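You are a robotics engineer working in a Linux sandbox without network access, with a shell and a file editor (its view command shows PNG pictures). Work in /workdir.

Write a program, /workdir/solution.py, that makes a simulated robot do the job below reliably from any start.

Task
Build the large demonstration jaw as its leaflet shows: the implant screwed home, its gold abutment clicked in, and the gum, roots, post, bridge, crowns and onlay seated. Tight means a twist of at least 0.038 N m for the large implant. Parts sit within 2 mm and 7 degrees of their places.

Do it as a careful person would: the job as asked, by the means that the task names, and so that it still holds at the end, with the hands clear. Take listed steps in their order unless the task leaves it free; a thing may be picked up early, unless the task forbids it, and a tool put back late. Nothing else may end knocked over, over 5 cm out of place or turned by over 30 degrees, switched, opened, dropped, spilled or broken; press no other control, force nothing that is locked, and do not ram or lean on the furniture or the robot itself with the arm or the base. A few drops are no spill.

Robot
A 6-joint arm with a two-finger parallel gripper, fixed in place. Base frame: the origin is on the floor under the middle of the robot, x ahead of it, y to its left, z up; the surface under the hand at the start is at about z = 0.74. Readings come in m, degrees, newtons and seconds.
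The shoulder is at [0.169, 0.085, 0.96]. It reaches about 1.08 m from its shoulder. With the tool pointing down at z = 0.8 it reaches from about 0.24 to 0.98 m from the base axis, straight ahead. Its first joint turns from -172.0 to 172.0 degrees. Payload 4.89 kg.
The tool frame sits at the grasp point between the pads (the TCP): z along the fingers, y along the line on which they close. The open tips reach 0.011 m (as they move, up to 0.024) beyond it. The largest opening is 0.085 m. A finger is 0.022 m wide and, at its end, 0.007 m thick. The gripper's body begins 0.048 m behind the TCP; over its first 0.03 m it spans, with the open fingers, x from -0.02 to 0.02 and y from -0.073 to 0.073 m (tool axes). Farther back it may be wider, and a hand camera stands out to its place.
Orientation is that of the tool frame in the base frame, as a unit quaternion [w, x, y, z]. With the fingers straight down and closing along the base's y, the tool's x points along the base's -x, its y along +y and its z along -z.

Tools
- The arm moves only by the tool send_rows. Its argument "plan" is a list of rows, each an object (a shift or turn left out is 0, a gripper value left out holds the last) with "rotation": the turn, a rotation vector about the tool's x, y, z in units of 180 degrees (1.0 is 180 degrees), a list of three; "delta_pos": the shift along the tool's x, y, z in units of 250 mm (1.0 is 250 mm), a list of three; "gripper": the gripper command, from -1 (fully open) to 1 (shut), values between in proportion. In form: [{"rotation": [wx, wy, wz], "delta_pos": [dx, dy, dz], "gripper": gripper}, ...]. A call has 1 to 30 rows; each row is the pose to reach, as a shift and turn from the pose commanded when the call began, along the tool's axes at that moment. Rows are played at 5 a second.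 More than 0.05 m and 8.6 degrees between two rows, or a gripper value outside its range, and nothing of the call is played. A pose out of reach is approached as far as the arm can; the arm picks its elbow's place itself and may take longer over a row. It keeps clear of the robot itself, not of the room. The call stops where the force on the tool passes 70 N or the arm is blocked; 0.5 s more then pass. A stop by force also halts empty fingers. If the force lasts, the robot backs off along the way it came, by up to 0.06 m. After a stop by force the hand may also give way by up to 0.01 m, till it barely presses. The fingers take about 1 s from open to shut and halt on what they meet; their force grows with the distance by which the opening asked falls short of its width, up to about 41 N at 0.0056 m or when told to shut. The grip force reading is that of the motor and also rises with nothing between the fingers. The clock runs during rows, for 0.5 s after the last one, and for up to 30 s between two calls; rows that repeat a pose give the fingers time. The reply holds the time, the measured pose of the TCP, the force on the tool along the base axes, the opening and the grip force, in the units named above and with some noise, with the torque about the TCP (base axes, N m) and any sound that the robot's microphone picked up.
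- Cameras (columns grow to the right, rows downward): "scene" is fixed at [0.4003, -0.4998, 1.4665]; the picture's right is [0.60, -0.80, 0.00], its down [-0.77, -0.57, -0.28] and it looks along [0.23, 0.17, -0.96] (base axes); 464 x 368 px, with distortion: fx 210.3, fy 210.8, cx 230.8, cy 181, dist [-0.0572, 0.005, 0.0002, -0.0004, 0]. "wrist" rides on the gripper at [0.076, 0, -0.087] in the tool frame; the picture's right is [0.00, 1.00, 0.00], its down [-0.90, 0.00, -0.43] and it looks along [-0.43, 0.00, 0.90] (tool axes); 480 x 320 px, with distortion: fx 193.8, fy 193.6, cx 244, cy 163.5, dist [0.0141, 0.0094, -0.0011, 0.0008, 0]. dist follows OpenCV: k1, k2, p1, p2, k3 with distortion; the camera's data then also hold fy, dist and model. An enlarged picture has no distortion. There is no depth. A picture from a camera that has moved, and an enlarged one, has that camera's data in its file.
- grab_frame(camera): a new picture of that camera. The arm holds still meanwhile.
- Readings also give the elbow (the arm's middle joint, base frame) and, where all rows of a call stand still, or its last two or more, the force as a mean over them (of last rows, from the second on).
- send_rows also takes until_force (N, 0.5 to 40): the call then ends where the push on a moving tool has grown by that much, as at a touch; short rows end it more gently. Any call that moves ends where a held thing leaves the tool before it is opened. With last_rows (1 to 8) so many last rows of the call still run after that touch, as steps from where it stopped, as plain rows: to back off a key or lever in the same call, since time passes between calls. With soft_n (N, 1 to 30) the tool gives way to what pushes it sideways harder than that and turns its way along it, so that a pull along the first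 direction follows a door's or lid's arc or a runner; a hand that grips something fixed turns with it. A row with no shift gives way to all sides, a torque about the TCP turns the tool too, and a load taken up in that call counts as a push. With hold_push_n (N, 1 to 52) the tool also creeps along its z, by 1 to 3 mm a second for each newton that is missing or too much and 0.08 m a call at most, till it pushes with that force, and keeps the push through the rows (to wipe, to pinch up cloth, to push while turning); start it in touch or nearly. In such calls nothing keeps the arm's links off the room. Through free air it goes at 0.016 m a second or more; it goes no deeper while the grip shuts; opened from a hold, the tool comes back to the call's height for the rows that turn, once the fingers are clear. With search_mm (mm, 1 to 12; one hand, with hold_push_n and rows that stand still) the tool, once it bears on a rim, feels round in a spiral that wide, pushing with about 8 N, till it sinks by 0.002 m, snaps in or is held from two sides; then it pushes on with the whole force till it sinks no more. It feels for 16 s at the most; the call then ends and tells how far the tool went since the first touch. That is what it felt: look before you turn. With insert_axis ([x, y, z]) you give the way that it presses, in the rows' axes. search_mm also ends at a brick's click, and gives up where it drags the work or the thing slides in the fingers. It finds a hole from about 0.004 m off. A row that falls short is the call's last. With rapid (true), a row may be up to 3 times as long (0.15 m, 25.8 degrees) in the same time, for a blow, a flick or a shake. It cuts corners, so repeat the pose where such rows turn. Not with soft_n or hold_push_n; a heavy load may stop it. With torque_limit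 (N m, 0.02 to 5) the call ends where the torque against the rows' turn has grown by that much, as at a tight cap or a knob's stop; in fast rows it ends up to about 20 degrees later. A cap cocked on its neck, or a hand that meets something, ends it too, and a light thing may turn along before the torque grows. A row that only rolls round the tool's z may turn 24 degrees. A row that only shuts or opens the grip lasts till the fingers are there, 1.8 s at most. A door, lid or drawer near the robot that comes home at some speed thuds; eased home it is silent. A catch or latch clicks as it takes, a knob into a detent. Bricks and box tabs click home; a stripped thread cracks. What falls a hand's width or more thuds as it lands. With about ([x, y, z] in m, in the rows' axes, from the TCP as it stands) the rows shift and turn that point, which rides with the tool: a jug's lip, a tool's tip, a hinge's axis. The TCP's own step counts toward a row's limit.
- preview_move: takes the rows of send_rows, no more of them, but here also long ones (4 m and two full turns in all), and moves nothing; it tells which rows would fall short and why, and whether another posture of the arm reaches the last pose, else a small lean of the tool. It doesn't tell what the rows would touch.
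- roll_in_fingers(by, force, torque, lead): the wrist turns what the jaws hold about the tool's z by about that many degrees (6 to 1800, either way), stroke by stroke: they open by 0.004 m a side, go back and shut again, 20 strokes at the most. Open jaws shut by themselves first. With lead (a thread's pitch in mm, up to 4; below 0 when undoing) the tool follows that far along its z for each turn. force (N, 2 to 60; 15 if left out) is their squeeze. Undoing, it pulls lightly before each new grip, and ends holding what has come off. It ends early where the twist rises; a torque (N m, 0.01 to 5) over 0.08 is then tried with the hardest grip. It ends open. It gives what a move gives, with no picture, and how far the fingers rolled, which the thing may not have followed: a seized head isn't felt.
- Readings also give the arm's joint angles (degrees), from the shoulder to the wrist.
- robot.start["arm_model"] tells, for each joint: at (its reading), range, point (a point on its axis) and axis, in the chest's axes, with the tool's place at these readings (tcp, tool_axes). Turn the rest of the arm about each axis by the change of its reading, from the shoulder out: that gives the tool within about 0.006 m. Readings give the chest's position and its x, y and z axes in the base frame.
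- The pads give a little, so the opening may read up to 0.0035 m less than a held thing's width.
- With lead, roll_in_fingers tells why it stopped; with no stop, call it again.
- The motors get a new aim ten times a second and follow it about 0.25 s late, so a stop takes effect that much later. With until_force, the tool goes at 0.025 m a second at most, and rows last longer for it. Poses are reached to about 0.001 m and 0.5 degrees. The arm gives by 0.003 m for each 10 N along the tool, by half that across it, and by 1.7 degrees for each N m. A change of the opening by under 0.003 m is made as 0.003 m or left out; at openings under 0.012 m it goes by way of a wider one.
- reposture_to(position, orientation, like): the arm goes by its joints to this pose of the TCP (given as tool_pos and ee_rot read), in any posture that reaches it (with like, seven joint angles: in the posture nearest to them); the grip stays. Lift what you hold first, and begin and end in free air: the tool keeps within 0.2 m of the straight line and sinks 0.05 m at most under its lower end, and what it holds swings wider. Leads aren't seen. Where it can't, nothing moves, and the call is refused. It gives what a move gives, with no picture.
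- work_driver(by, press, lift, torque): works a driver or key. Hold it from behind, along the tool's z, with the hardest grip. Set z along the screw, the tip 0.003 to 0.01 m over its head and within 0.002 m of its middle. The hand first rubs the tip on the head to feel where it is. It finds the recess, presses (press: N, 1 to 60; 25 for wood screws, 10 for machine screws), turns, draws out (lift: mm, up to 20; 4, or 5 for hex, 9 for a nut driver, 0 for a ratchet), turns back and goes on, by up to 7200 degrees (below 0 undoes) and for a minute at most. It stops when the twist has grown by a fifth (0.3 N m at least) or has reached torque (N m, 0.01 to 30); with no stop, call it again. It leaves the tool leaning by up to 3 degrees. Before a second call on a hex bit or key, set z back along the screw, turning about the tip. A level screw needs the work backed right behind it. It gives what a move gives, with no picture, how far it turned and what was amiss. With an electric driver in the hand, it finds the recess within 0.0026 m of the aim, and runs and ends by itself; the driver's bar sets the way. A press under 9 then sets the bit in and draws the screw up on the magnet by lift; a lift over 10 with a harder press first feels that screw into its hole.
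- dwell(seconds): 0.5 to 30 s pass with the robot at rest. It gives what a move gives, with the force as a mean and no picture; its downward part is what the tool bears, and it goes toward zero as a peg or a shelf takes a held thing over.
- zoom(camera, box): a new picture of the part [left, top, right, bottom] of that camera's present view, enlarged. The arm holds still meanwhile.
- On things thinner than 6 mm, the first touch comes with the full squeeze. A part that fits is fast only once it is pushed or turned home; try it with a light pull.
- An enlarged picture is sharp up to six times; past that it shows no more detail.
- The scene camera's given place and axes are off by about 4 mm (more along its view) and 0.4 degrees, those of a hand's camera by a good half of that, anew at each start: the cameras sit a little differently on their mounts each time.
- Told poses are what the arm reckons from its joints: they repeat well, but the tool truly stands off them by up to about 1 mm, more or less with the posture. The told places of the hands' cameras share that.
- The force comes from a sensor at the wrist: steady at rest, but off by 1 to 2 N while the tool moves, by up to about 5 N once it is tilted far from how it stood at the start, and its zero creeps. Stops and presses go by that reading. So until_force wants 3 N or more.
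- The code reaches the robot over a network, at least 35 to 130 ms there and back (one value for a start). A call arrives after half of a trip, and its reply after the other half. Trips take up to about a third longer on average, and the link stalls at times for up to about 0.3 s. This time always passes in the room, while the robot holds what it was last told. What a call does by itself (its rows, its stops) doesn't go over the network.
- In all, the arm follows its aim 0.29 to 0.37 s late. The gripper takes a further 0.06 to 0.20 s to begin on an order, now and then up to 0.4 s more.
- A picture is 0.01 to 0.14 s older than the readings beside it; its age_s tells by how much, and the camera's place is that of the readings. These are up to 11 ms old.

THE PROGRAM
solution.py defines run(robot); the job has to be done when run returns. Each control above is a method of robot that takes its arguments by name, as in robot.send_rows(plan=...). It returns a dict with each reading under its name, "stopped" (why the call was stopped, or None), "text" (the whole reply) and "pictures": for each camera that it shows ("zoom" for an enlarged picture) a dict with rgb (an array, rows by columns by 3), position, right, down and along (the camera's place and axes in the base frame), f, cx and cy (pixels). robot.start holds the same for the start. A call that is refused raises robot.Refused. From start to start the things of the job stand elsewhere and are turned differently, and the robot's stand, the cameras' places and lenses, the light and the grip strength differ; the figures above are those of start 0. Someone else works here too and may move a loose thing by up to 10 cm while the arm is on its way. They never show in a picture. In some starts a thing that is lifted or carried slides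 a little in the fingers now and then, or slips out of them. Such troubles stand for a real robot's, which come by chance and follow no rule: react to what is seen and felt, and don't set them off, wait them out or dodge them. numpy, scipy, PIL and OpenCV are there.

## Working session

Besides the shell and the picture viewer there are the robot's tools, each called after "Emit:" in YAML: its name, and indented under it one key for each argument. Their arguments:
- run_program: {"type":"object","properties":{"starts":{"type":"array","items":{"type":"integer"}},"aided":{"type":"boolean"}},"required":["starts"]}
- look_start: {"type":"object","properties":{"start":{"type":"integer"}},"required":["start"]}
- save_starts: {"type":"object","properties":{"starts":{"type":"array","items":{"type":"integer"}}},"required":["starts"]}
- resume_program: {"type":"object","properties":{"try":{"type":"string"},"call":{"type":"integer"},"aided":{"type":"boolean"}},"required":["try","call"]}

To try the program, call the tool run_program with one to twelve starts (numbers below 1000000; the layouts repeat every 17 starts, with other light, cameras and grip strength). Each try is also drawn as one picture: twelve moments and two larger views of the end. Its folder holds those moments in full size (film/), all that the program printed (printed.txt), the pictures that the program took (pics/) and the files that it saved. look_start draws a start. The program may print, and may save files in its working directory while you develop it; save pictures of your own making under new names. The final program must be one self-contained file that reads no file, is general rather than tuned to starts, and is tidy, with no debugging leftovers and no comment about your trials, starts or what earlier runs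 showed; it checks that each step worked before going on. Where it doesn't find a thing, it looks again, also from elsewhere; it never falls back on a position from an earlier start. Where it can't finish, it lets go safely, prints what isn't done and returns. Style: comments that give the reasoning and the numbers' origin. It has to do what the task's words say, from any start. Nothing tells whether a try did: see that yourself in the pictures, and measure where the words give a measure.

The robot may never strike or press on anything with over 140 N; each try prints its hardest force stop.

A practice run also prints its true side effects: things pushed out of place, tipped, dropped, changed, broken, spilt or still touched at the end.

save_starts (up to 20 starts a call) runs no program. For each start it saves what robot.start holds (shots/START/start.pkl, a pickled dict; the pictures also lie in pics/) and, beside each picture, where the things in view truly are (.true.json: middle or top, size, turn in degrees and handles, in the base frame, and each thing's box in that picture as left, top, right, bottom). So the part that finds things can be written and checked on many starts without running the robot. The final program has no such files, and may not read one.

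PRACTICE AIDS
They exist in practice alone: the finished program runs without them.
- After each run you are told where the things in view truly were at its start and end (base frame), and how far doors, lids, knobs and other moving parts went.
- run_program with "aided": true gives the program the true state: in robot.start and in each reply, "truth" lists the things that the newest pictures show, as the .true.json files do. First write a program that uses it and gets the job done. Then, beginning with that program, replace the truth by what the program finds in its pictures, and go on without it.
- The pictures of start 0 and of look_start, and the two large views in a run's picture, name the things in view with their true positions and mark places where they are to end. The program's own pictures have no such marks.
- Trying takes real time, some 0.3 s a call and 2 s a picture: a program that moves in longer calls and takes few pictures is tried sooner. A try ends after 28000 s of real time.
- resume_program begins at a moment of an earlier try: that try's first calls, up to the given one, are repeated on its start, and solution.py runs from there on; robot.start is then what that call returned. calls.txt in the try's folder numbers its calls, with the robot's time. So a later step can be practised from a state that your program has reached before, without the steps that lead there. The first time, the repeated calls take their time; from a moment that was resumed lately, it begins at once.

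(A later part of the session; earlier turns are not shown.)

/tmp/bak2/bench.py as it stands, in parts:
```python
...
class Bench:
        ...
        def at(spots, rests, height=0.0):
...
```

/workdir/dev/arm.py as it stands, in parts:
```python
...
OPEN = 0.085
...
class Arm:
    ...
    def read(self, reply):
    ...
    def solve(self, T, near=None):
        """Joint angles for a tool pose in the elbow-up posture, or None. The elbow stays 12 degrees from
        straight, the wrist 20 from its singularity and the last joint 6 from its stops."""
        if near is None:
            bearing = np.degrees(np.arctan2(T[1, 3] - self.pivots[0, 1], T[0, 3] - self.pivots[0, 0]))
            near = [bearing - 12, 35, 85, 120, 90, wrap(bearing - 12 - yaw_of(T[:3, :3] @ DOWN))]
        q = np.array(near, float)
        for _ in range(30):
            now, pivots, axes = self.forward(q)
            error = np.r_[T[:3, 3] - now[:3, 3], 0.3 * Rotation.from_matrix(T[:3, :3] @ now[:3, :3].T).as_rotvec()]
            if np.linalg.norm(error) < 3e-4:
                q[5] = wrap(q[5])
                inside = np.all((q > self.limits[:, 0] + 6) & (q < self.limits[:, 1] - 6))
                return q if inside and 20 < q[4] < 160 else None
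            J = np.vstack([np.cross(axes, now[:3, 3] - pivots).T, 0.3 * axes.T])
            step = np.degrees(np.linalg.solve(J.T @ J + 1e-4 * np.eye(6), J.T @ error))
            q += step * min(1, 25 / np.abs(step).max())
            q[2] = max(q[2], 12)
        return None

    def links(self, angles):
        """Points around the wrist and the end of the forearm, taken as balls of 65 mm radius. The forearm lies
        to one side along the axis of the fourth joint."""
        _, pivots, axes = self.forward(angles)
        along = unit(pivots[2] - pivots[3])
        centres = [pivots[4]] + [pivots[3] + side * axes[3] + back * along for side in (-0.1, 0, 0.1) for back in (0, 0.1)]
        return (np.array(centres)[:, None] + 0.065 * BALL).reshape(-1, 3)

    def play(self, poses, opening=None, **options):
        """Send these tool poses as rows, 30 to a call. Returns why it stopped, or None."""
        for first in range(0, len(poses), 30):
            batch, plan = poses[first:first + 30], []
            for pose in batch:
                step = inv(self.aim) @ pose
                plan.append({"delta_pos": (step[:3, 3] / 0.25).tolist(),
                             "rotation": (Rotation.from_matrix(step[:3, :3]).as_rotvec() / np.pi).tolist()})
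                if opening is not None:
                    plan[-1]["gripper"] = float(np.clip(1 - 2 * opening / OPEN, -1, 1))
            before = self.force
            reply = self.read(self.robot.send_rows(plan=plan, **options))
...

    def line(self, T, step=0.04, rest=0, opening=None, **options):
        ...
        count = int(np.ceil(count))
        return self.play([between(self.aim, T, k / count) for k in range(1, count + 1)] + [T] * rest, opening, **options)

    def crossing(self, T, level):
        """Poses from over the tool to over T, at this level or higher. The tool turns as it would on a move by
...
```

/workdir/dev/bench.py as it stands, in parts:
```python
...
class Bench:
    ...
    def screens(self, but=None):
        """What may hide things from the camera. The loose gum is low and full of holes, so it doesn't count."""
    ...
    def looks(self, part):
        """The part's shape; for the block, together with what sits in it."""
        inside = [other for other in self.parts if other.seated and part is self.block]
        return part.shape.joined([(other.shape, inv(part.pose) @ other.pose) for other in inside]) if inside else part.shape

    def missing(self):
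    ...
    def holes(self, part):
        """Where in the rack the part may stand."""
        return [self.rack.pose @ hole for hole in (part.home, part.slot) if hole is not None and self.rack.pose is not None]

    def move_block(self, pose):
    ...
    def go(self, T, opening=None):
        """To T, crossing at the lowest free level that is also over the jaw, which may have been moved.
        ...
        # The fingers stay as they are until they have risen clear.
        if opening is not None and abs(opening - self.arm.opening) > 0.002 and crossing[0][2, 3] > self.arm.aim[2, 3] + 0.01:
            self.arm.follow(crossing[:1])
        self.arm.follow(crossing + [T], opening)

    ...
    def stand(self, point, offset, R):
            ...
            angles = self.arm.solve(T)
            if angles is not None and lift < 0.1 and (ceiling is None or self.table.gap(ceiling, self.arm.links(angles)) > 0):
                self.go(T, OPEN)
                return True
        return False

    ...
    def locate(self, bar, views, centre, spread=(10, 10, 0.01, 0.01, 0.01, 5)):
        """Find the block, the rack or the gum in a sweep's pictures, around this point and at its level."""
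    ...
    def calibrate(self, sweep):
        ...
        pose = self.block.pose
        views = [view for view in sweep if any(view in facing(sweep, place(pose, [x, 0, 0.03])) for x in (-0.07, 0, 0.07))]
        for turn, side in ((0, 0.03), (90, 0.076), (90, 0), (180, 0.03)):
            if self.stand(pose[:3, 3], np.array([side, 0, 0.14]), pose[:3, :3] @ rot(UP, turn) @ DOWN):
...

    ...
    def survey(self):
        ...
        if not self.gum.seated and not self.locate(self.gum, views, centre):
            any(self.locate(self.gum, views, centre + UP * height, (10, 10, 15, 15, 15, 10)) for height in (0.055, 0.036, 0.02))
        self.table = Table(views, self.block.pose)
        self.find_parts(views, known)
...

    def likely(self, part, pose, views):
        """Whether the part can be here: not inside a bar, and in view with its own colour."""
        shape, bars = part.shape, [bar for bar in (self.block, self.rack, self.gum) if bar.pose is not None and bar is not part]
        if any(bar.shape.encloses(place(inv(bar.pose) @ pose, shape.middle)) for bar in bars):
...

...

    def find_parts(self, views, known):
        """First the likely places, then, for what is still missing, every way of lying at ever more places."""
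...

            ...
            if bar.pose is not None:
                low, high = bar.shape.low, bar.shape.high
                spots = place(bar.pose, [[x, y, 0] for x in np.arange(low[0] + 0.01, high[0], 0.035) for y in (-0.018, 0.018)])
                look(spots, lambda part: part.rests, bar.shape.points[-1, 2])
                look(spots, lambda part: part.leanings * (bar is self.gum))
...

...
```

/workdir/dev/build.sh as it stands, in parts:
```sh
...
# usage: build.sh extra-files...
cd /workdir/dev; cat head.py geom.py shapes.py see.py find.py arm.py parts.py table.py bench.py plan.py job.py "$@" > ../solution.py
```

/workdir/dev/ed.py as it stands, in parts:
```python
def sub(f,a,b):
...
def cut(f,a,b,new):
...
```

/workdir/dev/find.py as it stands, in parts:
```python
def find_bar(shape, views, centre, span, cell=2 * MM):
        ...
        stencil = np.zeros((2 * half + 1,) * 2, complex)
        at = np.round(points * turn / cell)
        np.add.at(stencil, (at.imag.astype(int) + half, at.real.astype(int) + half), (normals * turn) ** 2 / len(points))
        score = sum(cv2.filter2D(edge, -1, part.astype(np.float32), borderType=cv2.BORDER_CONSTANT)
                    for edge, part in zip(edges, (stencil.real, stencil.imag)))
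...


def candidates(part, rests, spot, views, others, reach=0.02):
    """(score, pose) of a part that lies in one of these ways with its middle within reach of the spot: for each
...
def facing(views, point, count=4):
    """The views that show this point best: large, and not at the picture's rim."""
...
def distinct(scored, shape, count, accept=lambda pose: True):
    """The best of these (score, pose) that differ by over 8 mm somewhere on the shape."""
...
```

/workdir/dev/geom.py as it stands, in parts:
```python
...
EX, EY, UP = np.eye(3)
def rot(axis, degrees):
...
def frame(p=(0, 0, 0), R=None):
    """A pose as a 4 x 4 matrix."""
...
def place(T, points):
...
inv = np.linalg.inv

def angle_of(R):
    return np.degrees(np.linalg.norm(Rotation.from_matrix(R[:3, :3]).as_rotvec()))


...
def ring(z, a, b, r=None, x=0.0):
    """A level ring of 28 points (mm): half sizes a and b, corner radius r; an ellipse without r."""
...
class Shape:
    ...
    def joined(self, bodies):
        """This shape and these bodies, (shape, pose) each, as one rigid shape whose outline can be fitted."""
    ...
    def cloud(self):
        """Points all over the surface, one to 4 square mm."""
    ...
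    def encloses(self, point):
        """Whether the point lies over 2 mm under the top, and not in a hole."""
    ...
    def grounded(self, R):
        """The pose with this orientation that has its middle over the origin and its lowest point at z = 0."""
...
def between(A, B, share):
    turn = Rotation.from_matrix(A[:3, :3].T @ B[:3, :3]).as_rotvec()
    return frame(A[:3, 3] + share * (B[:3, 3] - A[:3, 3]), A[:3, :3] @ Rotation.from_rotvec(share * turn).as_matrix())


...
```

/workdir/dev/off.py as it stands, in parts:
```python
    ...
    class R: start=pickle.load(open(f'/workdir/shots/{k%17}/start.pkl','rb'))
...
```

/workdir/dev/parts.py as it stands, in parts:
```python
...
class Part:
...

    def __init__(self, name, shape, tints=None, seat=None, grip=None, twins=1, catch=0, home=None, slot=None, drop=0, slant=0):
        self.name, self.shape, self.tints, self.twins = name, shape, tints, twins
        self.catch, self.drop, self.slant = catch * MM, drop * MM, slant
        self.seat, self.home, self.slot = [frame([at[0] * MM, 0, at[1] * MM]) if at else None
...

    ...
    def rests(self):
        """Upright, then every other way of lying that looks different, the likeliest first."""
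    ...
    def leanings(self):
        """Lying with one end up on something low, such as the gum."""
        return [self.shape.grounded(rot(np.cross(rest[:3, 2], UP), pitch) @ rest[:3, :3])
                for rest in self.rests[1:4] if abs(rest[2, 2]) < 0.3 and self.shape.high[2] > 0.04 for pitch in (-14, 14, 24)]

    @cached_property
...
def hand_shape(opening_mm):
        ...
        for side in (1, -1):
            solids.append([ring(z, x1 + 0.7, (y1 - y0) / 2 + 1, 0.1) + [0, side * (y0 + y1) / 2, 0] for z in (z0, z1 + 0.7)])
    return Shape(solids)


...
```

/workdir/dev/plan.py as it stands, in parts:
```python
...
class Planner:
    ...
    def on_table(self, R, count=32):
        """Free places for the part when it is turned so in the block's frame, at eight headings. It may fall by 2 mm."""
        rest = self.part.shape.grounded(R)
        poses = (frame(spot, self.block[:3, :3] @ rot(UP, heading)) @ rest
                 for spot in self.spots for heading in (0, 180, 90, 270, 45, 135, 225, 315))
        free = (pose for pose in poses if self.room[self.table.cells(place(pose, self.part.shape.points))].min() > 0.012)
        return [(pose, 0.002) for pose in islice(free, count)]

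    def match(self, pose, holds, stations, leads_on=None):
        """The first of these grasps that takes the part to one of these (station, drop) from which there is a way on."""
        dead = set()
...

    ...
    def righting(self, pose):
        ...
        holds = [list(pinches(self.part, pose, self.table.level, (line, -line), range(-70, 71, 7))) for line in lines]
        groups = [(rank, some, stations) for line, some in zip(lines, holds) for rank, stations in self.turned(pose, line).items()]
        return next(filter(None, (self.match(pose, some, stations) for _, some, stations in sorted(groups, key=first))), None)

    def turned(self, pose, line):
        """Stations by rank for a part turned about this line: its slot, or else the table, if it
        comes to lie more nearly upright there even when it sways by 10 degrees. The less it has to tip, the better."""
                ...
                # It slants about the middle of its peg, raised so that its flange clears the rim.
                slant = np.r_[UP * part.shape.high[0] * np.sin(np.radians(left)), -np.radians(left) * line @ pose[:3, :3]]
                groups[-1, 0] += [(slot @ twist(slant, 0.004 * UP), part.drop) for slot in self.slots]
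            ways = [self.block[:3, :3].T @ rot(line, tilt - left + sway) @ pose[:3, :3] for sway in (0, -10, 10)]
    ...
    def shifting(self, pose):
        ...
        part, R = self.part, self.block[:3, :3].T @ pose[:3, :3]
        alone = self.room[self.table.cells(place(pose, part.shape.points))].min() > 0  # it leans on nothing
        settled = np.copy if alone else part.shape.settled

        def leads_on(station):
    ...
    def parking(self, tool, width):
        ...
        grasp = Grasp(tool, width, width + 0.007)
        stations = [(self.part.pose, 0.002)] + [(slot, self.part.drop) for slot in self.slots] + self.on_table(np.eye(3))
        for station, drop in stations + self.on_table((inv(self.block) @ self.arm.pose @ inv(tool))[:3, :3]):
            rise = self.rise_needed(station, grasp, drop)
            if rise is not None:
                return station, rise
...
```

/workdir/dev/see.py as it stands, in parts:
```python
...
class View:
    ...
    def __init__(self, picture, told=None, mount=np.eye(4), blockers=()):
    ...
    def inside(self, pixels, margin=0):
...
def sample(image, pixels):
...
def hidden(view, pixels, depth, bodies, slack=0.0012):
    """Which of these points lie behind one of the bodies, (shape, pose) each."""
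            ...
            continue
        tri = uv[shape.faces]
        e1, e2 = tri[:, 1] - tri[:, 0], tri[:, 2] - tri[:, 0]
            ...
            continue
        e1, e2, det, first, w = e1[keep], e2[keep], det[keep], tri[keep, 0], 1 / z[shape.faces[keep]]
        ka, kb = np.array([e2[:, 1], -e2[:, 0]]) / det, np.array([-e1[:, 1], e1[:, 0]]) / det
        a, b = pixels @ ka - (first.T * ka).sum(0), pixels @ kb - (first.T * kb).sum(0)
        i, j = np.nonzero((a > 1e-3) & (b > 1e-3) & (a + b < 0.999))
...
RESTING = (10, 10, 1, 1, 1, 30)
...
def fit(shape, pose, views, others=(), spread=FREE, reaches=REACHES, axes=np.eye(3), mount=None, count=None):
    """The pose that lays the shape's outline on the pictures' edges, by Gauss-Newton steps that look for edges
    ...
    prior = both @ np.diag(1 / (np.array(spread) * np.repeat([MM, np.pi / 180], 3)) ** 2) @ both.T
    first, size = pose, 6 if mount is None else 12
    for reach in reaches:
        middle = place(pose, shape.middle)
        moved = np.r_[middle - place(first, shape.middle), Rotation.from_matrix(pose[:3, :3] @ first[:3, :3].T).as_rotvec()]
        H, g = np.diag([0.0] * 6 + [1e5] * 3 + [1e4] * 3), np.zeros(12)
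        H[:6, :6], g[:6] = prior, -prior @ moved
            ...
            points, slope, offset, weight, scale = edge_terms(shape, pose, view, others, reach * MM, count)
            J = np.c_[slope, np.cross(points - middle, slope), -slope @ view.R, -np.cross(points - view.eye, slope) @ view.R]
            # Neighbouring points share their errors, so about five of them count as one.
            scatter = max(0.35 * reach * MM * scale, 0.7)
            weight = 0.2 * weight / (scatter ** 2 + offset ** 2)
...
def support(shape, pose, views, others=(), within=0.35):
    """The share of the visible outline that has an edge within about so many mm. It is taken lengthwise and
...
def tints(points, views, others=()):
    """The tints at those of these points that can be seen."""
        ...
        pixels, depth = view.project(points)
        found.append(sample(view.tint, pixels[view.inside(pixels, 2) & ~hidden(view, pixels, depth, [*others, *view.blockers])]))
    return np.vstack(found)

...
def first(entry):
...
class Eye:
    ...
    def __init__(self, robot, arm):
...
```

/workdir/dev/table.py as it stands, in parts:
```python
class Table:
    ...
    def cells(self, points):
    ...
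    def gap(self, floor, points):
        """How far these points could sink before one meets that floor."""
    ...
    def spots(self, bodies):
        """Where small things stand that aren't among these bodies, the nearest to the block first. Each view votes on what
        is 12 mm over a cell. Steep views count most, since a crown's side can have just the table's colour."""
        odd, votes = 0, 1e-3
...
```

```bash
cd /workdir/dev; python - <<'E'
exec(open('/workdir/dev/ed.py').read())
sub('see.py',"    first, size = pose, 6 if mount is None else 12\n","    guess, size = pose, 6 if mount is None else 12\n")
sub('see.py',"""        moved = np.r_[middle - place(first, shape.middle), Rotation.from_matrix(pose[:3, :3] @ first[:3, :3].T).as_rotvec()]
""","""        moved = np.r_[middle - place(guess, shape.middle), turn_of(pose @ inv(guess))]
""")
sub('geom.py','''def angle_of(R):
    return np.degrees(np.linalg.norm(Rotation.from_matrix(R[:3, :3]).as_rotvec()))
''','''def turn_of(T):
    """The rotation vector of a pose or a rotation."""
    return Rotation.from_matrix(T[:3, :3]).as_rotvec()


def angle_of(T):
    return np.degrees(np.linalg.norm(turn_of(T)))
''')
sub('geom.py','''    turn = Rotation.from_matrix(A[:3, :3].T @ B[:3, :3]).as_rotvec()
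    return frame(A[:3, 3] + share * (B[:3, 3] - A[:3, 3]), A[:3, :3] @ Rotation.from_rotvec(share * turn).as_matrix())
''','''    turn = Rotation.from_rotvec(share * turn_of(inv(A) @ B)).as_matrix()
    return frame(A[:3, 3] + share * (B[:3, 3] - A[:3, 3]), A[:3, :3] @ turn)
''')
sub('arm.py',"0.3 * Rotation.from_matrix(T[:3, :3] @ now[:3, :3].T).as_rotvec()]","0.3 * turn_of(T[:3, :3] @ now[:3, :3].T)]")
sub('arm.py','''                plan.append({"delta_pos": (step[:3, 3] / 0.25).tolist(),
                             "rotation": (Rotation.from_matrix(step[:3, :3]).as_rotvec() / np.pi).tolist()})
''','''                plan.append({"delta_pos": (step[:3, 3] / 0.25).tolist(), "rotation": (turn_of(step) / np.pi).tolist()})
''')
sub('arm.py','''        for first in range(0, len(poses), 30):
            batch, plan = poses[first:first + 30], []''','''        for done in range(0, len(poses), 30):
            batch, plan = poses[done:done + 30], []''')
sub('see.py','''        tri = uv[shape.faces]''','''        tri = uv[shape.faces]''')
sub('see.py','''        e1, e2, det, first, w = e1[keep], e2[keep], det[keep], tri[keep, 0], 1 / z[shape.faces[keep]]''','''        e1, e2, det, corner, w = e1[keep], e2[keep], det[keep], tri[keep, 0], 1 / z[shape.faces[keep]]''')
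sub('see.py',"a, b = pixels @ ka - (first.T * ka).sum(0), pixels @ kb - (first.T * kb).sum(0)","a, b = pixels @ ka - (corner.T * ka).sum(0), pixels @ kb - (corner.T * kb).sum(0)")
sub('see.py','''            J = np.c_[slope, np.cross(points - middle, slope), -slope @ view.R, -np.cross(points - view.eye, slope) @ view.R]
''','''            J = np.c_[slope, np.cross(points - middle, slope),
                      -slope @ view.R, -np.cross(points - view.eye, slope) @ view.R]
''')
sub('see.py','''        found.append(sample(view.tint, pixels[view.inside(pixels, 2) & ~hidden(view, pixels, depth, [*others, *view.blockers])]))
''','''        seen = view.inside(pixels, 2) & ~hidden(view, pixels, depth, [*others, *view.blockers])
        found.append(sample(view.tint, pixels[seen]))
''')
sub('find.py','''        at = np.round(points * turn / cell)
        np.add.at(stencil, (at.imag.astype(int) + half, at.real.astype(int) + half), (normals * turn) ** 2 / len(points))
''','''        at = np.round(points * turn / cell) + half * (1 + 1j)
        np.add.at(stencil, (at.imag.astype(int), at.real.astype(int)), (normals * turn) ** 2 / len(points))
''')
sub('arm.py','''        centres = [pivots[4]] + [pivots[3] + side * axes[3] + back * along for side in (-0.1, 0, 0.1) for back in (0, 0.1)]
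''','''        centres = [pivots[4]] + [pivots[3] + side * axes[3] + back * along
                                 for side in (-0.1, 0, 0.1) for back in (0, 0.1)]
''')
sub('arm.py','''        return self.play([between(self.aim, T, k / count) for k in range(1, count + 1)] + [T] * rest, opening, **options)
''','''        poses = [between(self.aim, T, k / count) for k in range(1, count + 1)]
        return self.play(poses + [T] * rest, opening, **options)
''')
sub('parts.py','''    def __init__(self, name, shape, tints=None, seat=None, grip=None, twins=1, catch=0, home=None, slot=None, drop=0, slant=0):
''','''    def __init__(self, name, shape, tints=None, seat=None, grip=None, twins=1, catch=0, home=None, slot=None,
                 drop=0, slant=0):
''')
sub('parts.py','''        return [self.shape.grounded(rot(np.cross(rest[:3, 2], UP), pitch) @ rest[:3, :3])
                for rest in self.rests[1:4] if abs(rest[2, 2]) < 0.3 and self.shape.high[2] > 0.04 for pitch in (-14, 14, 24)]
''','''        lying = [rest for rest in self.rests[1:4] if abs(rest[2, 2]) < 0.3 and self.shape.high[2] > 0.04]
        return [self.shape.grounded(rot(np.cross(rest[:3, 2], UP), pitch) @ rest[:3, :3])
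                for rest in lying for pitch in (-14, 14, 24)]
''')
sub('parts.py','''            solids.append([ring(z, x1 + 0.7, (y1 - y0) / 2 + 1, 0.1) + [0, side * (y0 + y1) / 2, 0] for z in (z0, z1 + 0.7)])
''','''            solids.append([ring(z, x1 + 0.7, (y1 - y0) / 2 + 1, 0.1) + [0, side * (y0 + y1) / 2, 0]
                           for z in (z0, z1 + 0.7)])
''')
sub('table.py','''        """Where small things stand that aren't among these bodies, the nearest to the block first. Each view votes on what
        is 12 mm over a cell. Steep views count most, since a crown's side can have just the table's colour."""''','''        """Where small things stand that aren't among these bodies, within 0.55 m of the block. Each view votes on what
        is 12 mm over a cell. Steep views count most, since a crown's side can have just the table's colour."""''')
sub('bench.py','''        inside = [other for other in self.parts if other.seated and part is self.block]
        return part.shape.joined([(other.shape, inv(part.pose) @ other.pose) for other in inside]) if inside else part.shape
''','''        inside = [(other.shape, inv(part.pose) @ other.pose) for other in self.parts if other.seated and part is self.block]
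        return part.shape.joined(inside) if inside else part.shape
'''.replace(" for other in self.parts if","\n                  for other in self.parts if"))
sub('bench.py','''        return [self.rack.pose @ hole for hole in (part.home, part.slot) if hole is not None and self.rack.pose is not None]
''','''        if self.rack.pose is None:
            return []
        return [self.rack.pose @ hole for hole in (part.home, part.slot) if hole is not None]
''')
sub('bench.py','''        if opening is not None and abs(opening - self.arm.opening) > 0.002 and crossing[0][2, 3] > self.arm.aim[2, 3] + 0.01:
''','''        changes = opening is not None and abs(opening - self.arm.opening) > 0.002
        if changes and crossing[0][2, 3] > self.arm.aim[2, 3] + 0.01:
''')
sub('bench.py','''            if angles is not None and lift < 0.1 and (ceiling is None or self.table.gap(ceiling, self.arm.links(angles)) > 0):
                self.go(T, OPEN)
''','''            if angles is None or lift > 0.1:
                continue
            if ceiling is None or self.table.gap(ceiling, self.arm.links(angles)) > 0:
                self.go(T, OPEN)
''')
sub('bench.py','''        views = [view for view in sweep if any(view in facing(sweep, place(pose, [x, 0, 0.03])) for x in (-0.07, 0, 0.07))]
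''','''        best = [view for x in (-0.07, 0, 0.07) for view in facing(sweep, place(pose, [x, 0, 0.03]))]
        views = [view for view in sweep if view in best]
''')
sub('bench.py','''            any(self.locate(self.gum, views, centre + UP * height, (10, 10, 15, 15, 15, 10)) for height in (0.055, 0.036, 0.02))
''','''            for height in (0.055, 0.036, 0.02):
                if self.locate(self.gum, views, centre + UP * height, (10, 10, 15, 15, 15, 10)):
                    break
''')
cut('bench.py','''        shape, bars = part.shape, [bar''','''    def find_parts(''','''        shape = part.shape
        bars = [bar for bar in (self.block, self.rack, self.gum) if bar.pose is not None and bar is not part]
        if any(bar.shape.encloses(place(inv(bar.pose) @ pose, shape.middle)) for bar in bars):
            return False
        inner = shape.middle + 0.8 * (shape.cloud[::len(shape.cloud) // 150] - shape.middle)
        seen, (least, most) = tints(place(pose, inner), views, self.screens(part)) - self.white, part.tints
        return len(seen) > 10 and np.all((np.median(seen, 0) > least) & (np.median(seen, 0) < most))

    def search(self, part, rests, spot, views, spread=RESTING, best=3):
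        """(support, pose, part) for the best few fits near the spot."""
        others, likely = self.screens(part), lambda pose: self.likely(part, pose, views)
        scored = distinct(candidates(part, rests, spot, views, others), part.shape, best, likely)
        poses = [fit(part.shape, pose, views, others, spread, count=80) for _, pose in scored]
        return [(support(part.shape, pose, views, others, 0.6), pose, part) for pose in filter(likely, poses)]

''')
sub('bench.py','''                low, high = bar.shape.low, bar.shape.high
                spots = place(bar.pose, [[x, y, 0] for x in np.arange(low[0] + 0.01, high[0], 0.035) for y in (-0.018, 0.018)])
''','''                along = np.arange(bar.shape.low[0] + 0.01, bar.shape.high[0], 0.035)
                spots = place(bar.pose, list(product(along, (-0.018, 0.018), [0])))
''')
sub('plan.py','''        """Free places for the part when it is turned so in the block's frame, at eight headings. It may fall by 2 mm."""
        rest = self.part.shape.grounded(R)
''','''        """Free places for the part, turned so in the block's frame, at eight headings. It may fall by 2 mm."""
        rest = self.part.shape.grounded(R)
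''')
sub('plan.py','''        free = (pose for pose in poses if self.room[self.table.cells(place(pose, self.part.shape.points))].min() > 0.012)
        return [(pose, 0.002) for pose in islice(free, count)]
''','''        return list(islice(((pose, 0.002) for pose in poses if self.room_at(pose) > 0.012), count))

    def room_at(self, pose):
        """How far the part is from all else, as seen from above."""
        return self.room[self.table.cells(place(pose, self.part.shape.points))].min()
''')
sub('plan.py','''        alone = self.room[self.table.cells(place(pose, part.shape.points))].min() > 0  # it leans on nothing
        settled = np.copy if alone else part.shape.settled
''','''        settled = np.copy if self.room_at(pose) > 0 else part.shape.settled  # if it leans on nothing, it lies stably
''')
sub('plan.py','''"""The first of these grasps that takes the part to one of these (station, drop) from which there is a way on."""''','''"""The first of these grasps that takes the part to one of these (station, drop) with a way on from it."""''')
sub('plan.py','''        groups = [(rank, some, stations) for line, some in zip(lines, holds) for rank, stations in self.turned(pose, line).items()]
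        return next(filter(None, (self.match(pose, some, stations) for _, some, stations in sorted(groups, key=first))), None)
''','''        groups = [(rank, some, stations)
                  for line, some in zip(lines, holds) for rank, stations in self.turned(pose, line).items()]
        moves = (self.match(pose, some, stations) for _, some, stations in sorted(groups, key=first))
        return next(filter(None, moves), None)
''')
sub('plan.py','''                slant = np.r_[UP * part.shape.high[0] * np.sin(np.radians(left)), -np.radians(left) * line @ pose[:3, :3]]
''','''                angle = np.radians(left)
                slant = np.r_[UP * part.shape.high[0] * np.sin(angle), -angle * line @ pose[:3, :3]]
''')
sub('plan.py','''        stations = [(self.part.pose, 0.002)] + [(slot, self.part.drop) for slot in self.slots] + self.on_table(np.eye(3))
        for station, drop in stations + self.on_table((inv(self.block) @ self.arm.pose @ inv(tool))[:3, :3]):
''','''        stations = [(self.part.pose, 0.002)] + [(slot, self.part.drop) for slot in self.slots]
        now = inv(self.block) @ self.arm.pose @ inv(tool)
        for station, drop in stations + self.on_table(np.eye(3)) + self.on_table(now[:3, :3]):
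''')
E
./build.sh; cd ..; awk 'length>120' solution.py | wc -l; wc -l solution.py; cd dev; export OMP_NUM_THREADS=1 OPENBLAS_NUM_THREADS=1; (timeout 400 python t_sweep.py 54 57 49:8 > /tmp/s1.txt 2>&1 &); timeout 400 python t_noplan.py 029_start40:8 029_start43:22 029_start46:10 029_start45:7 029_start45:5; sleep 45; cat /tmp/s1.txt
```

```text
0
1914 solution.py
    bridge  NOPLAN 3.7s
    onlay  NOPLAN 3.5s
    post  NOPLAN 3.0s
    pointed crown  NOPLAN 3.6s
    pointed crown  NOPLAN 3.7s
54 30s []
57 26s []
```

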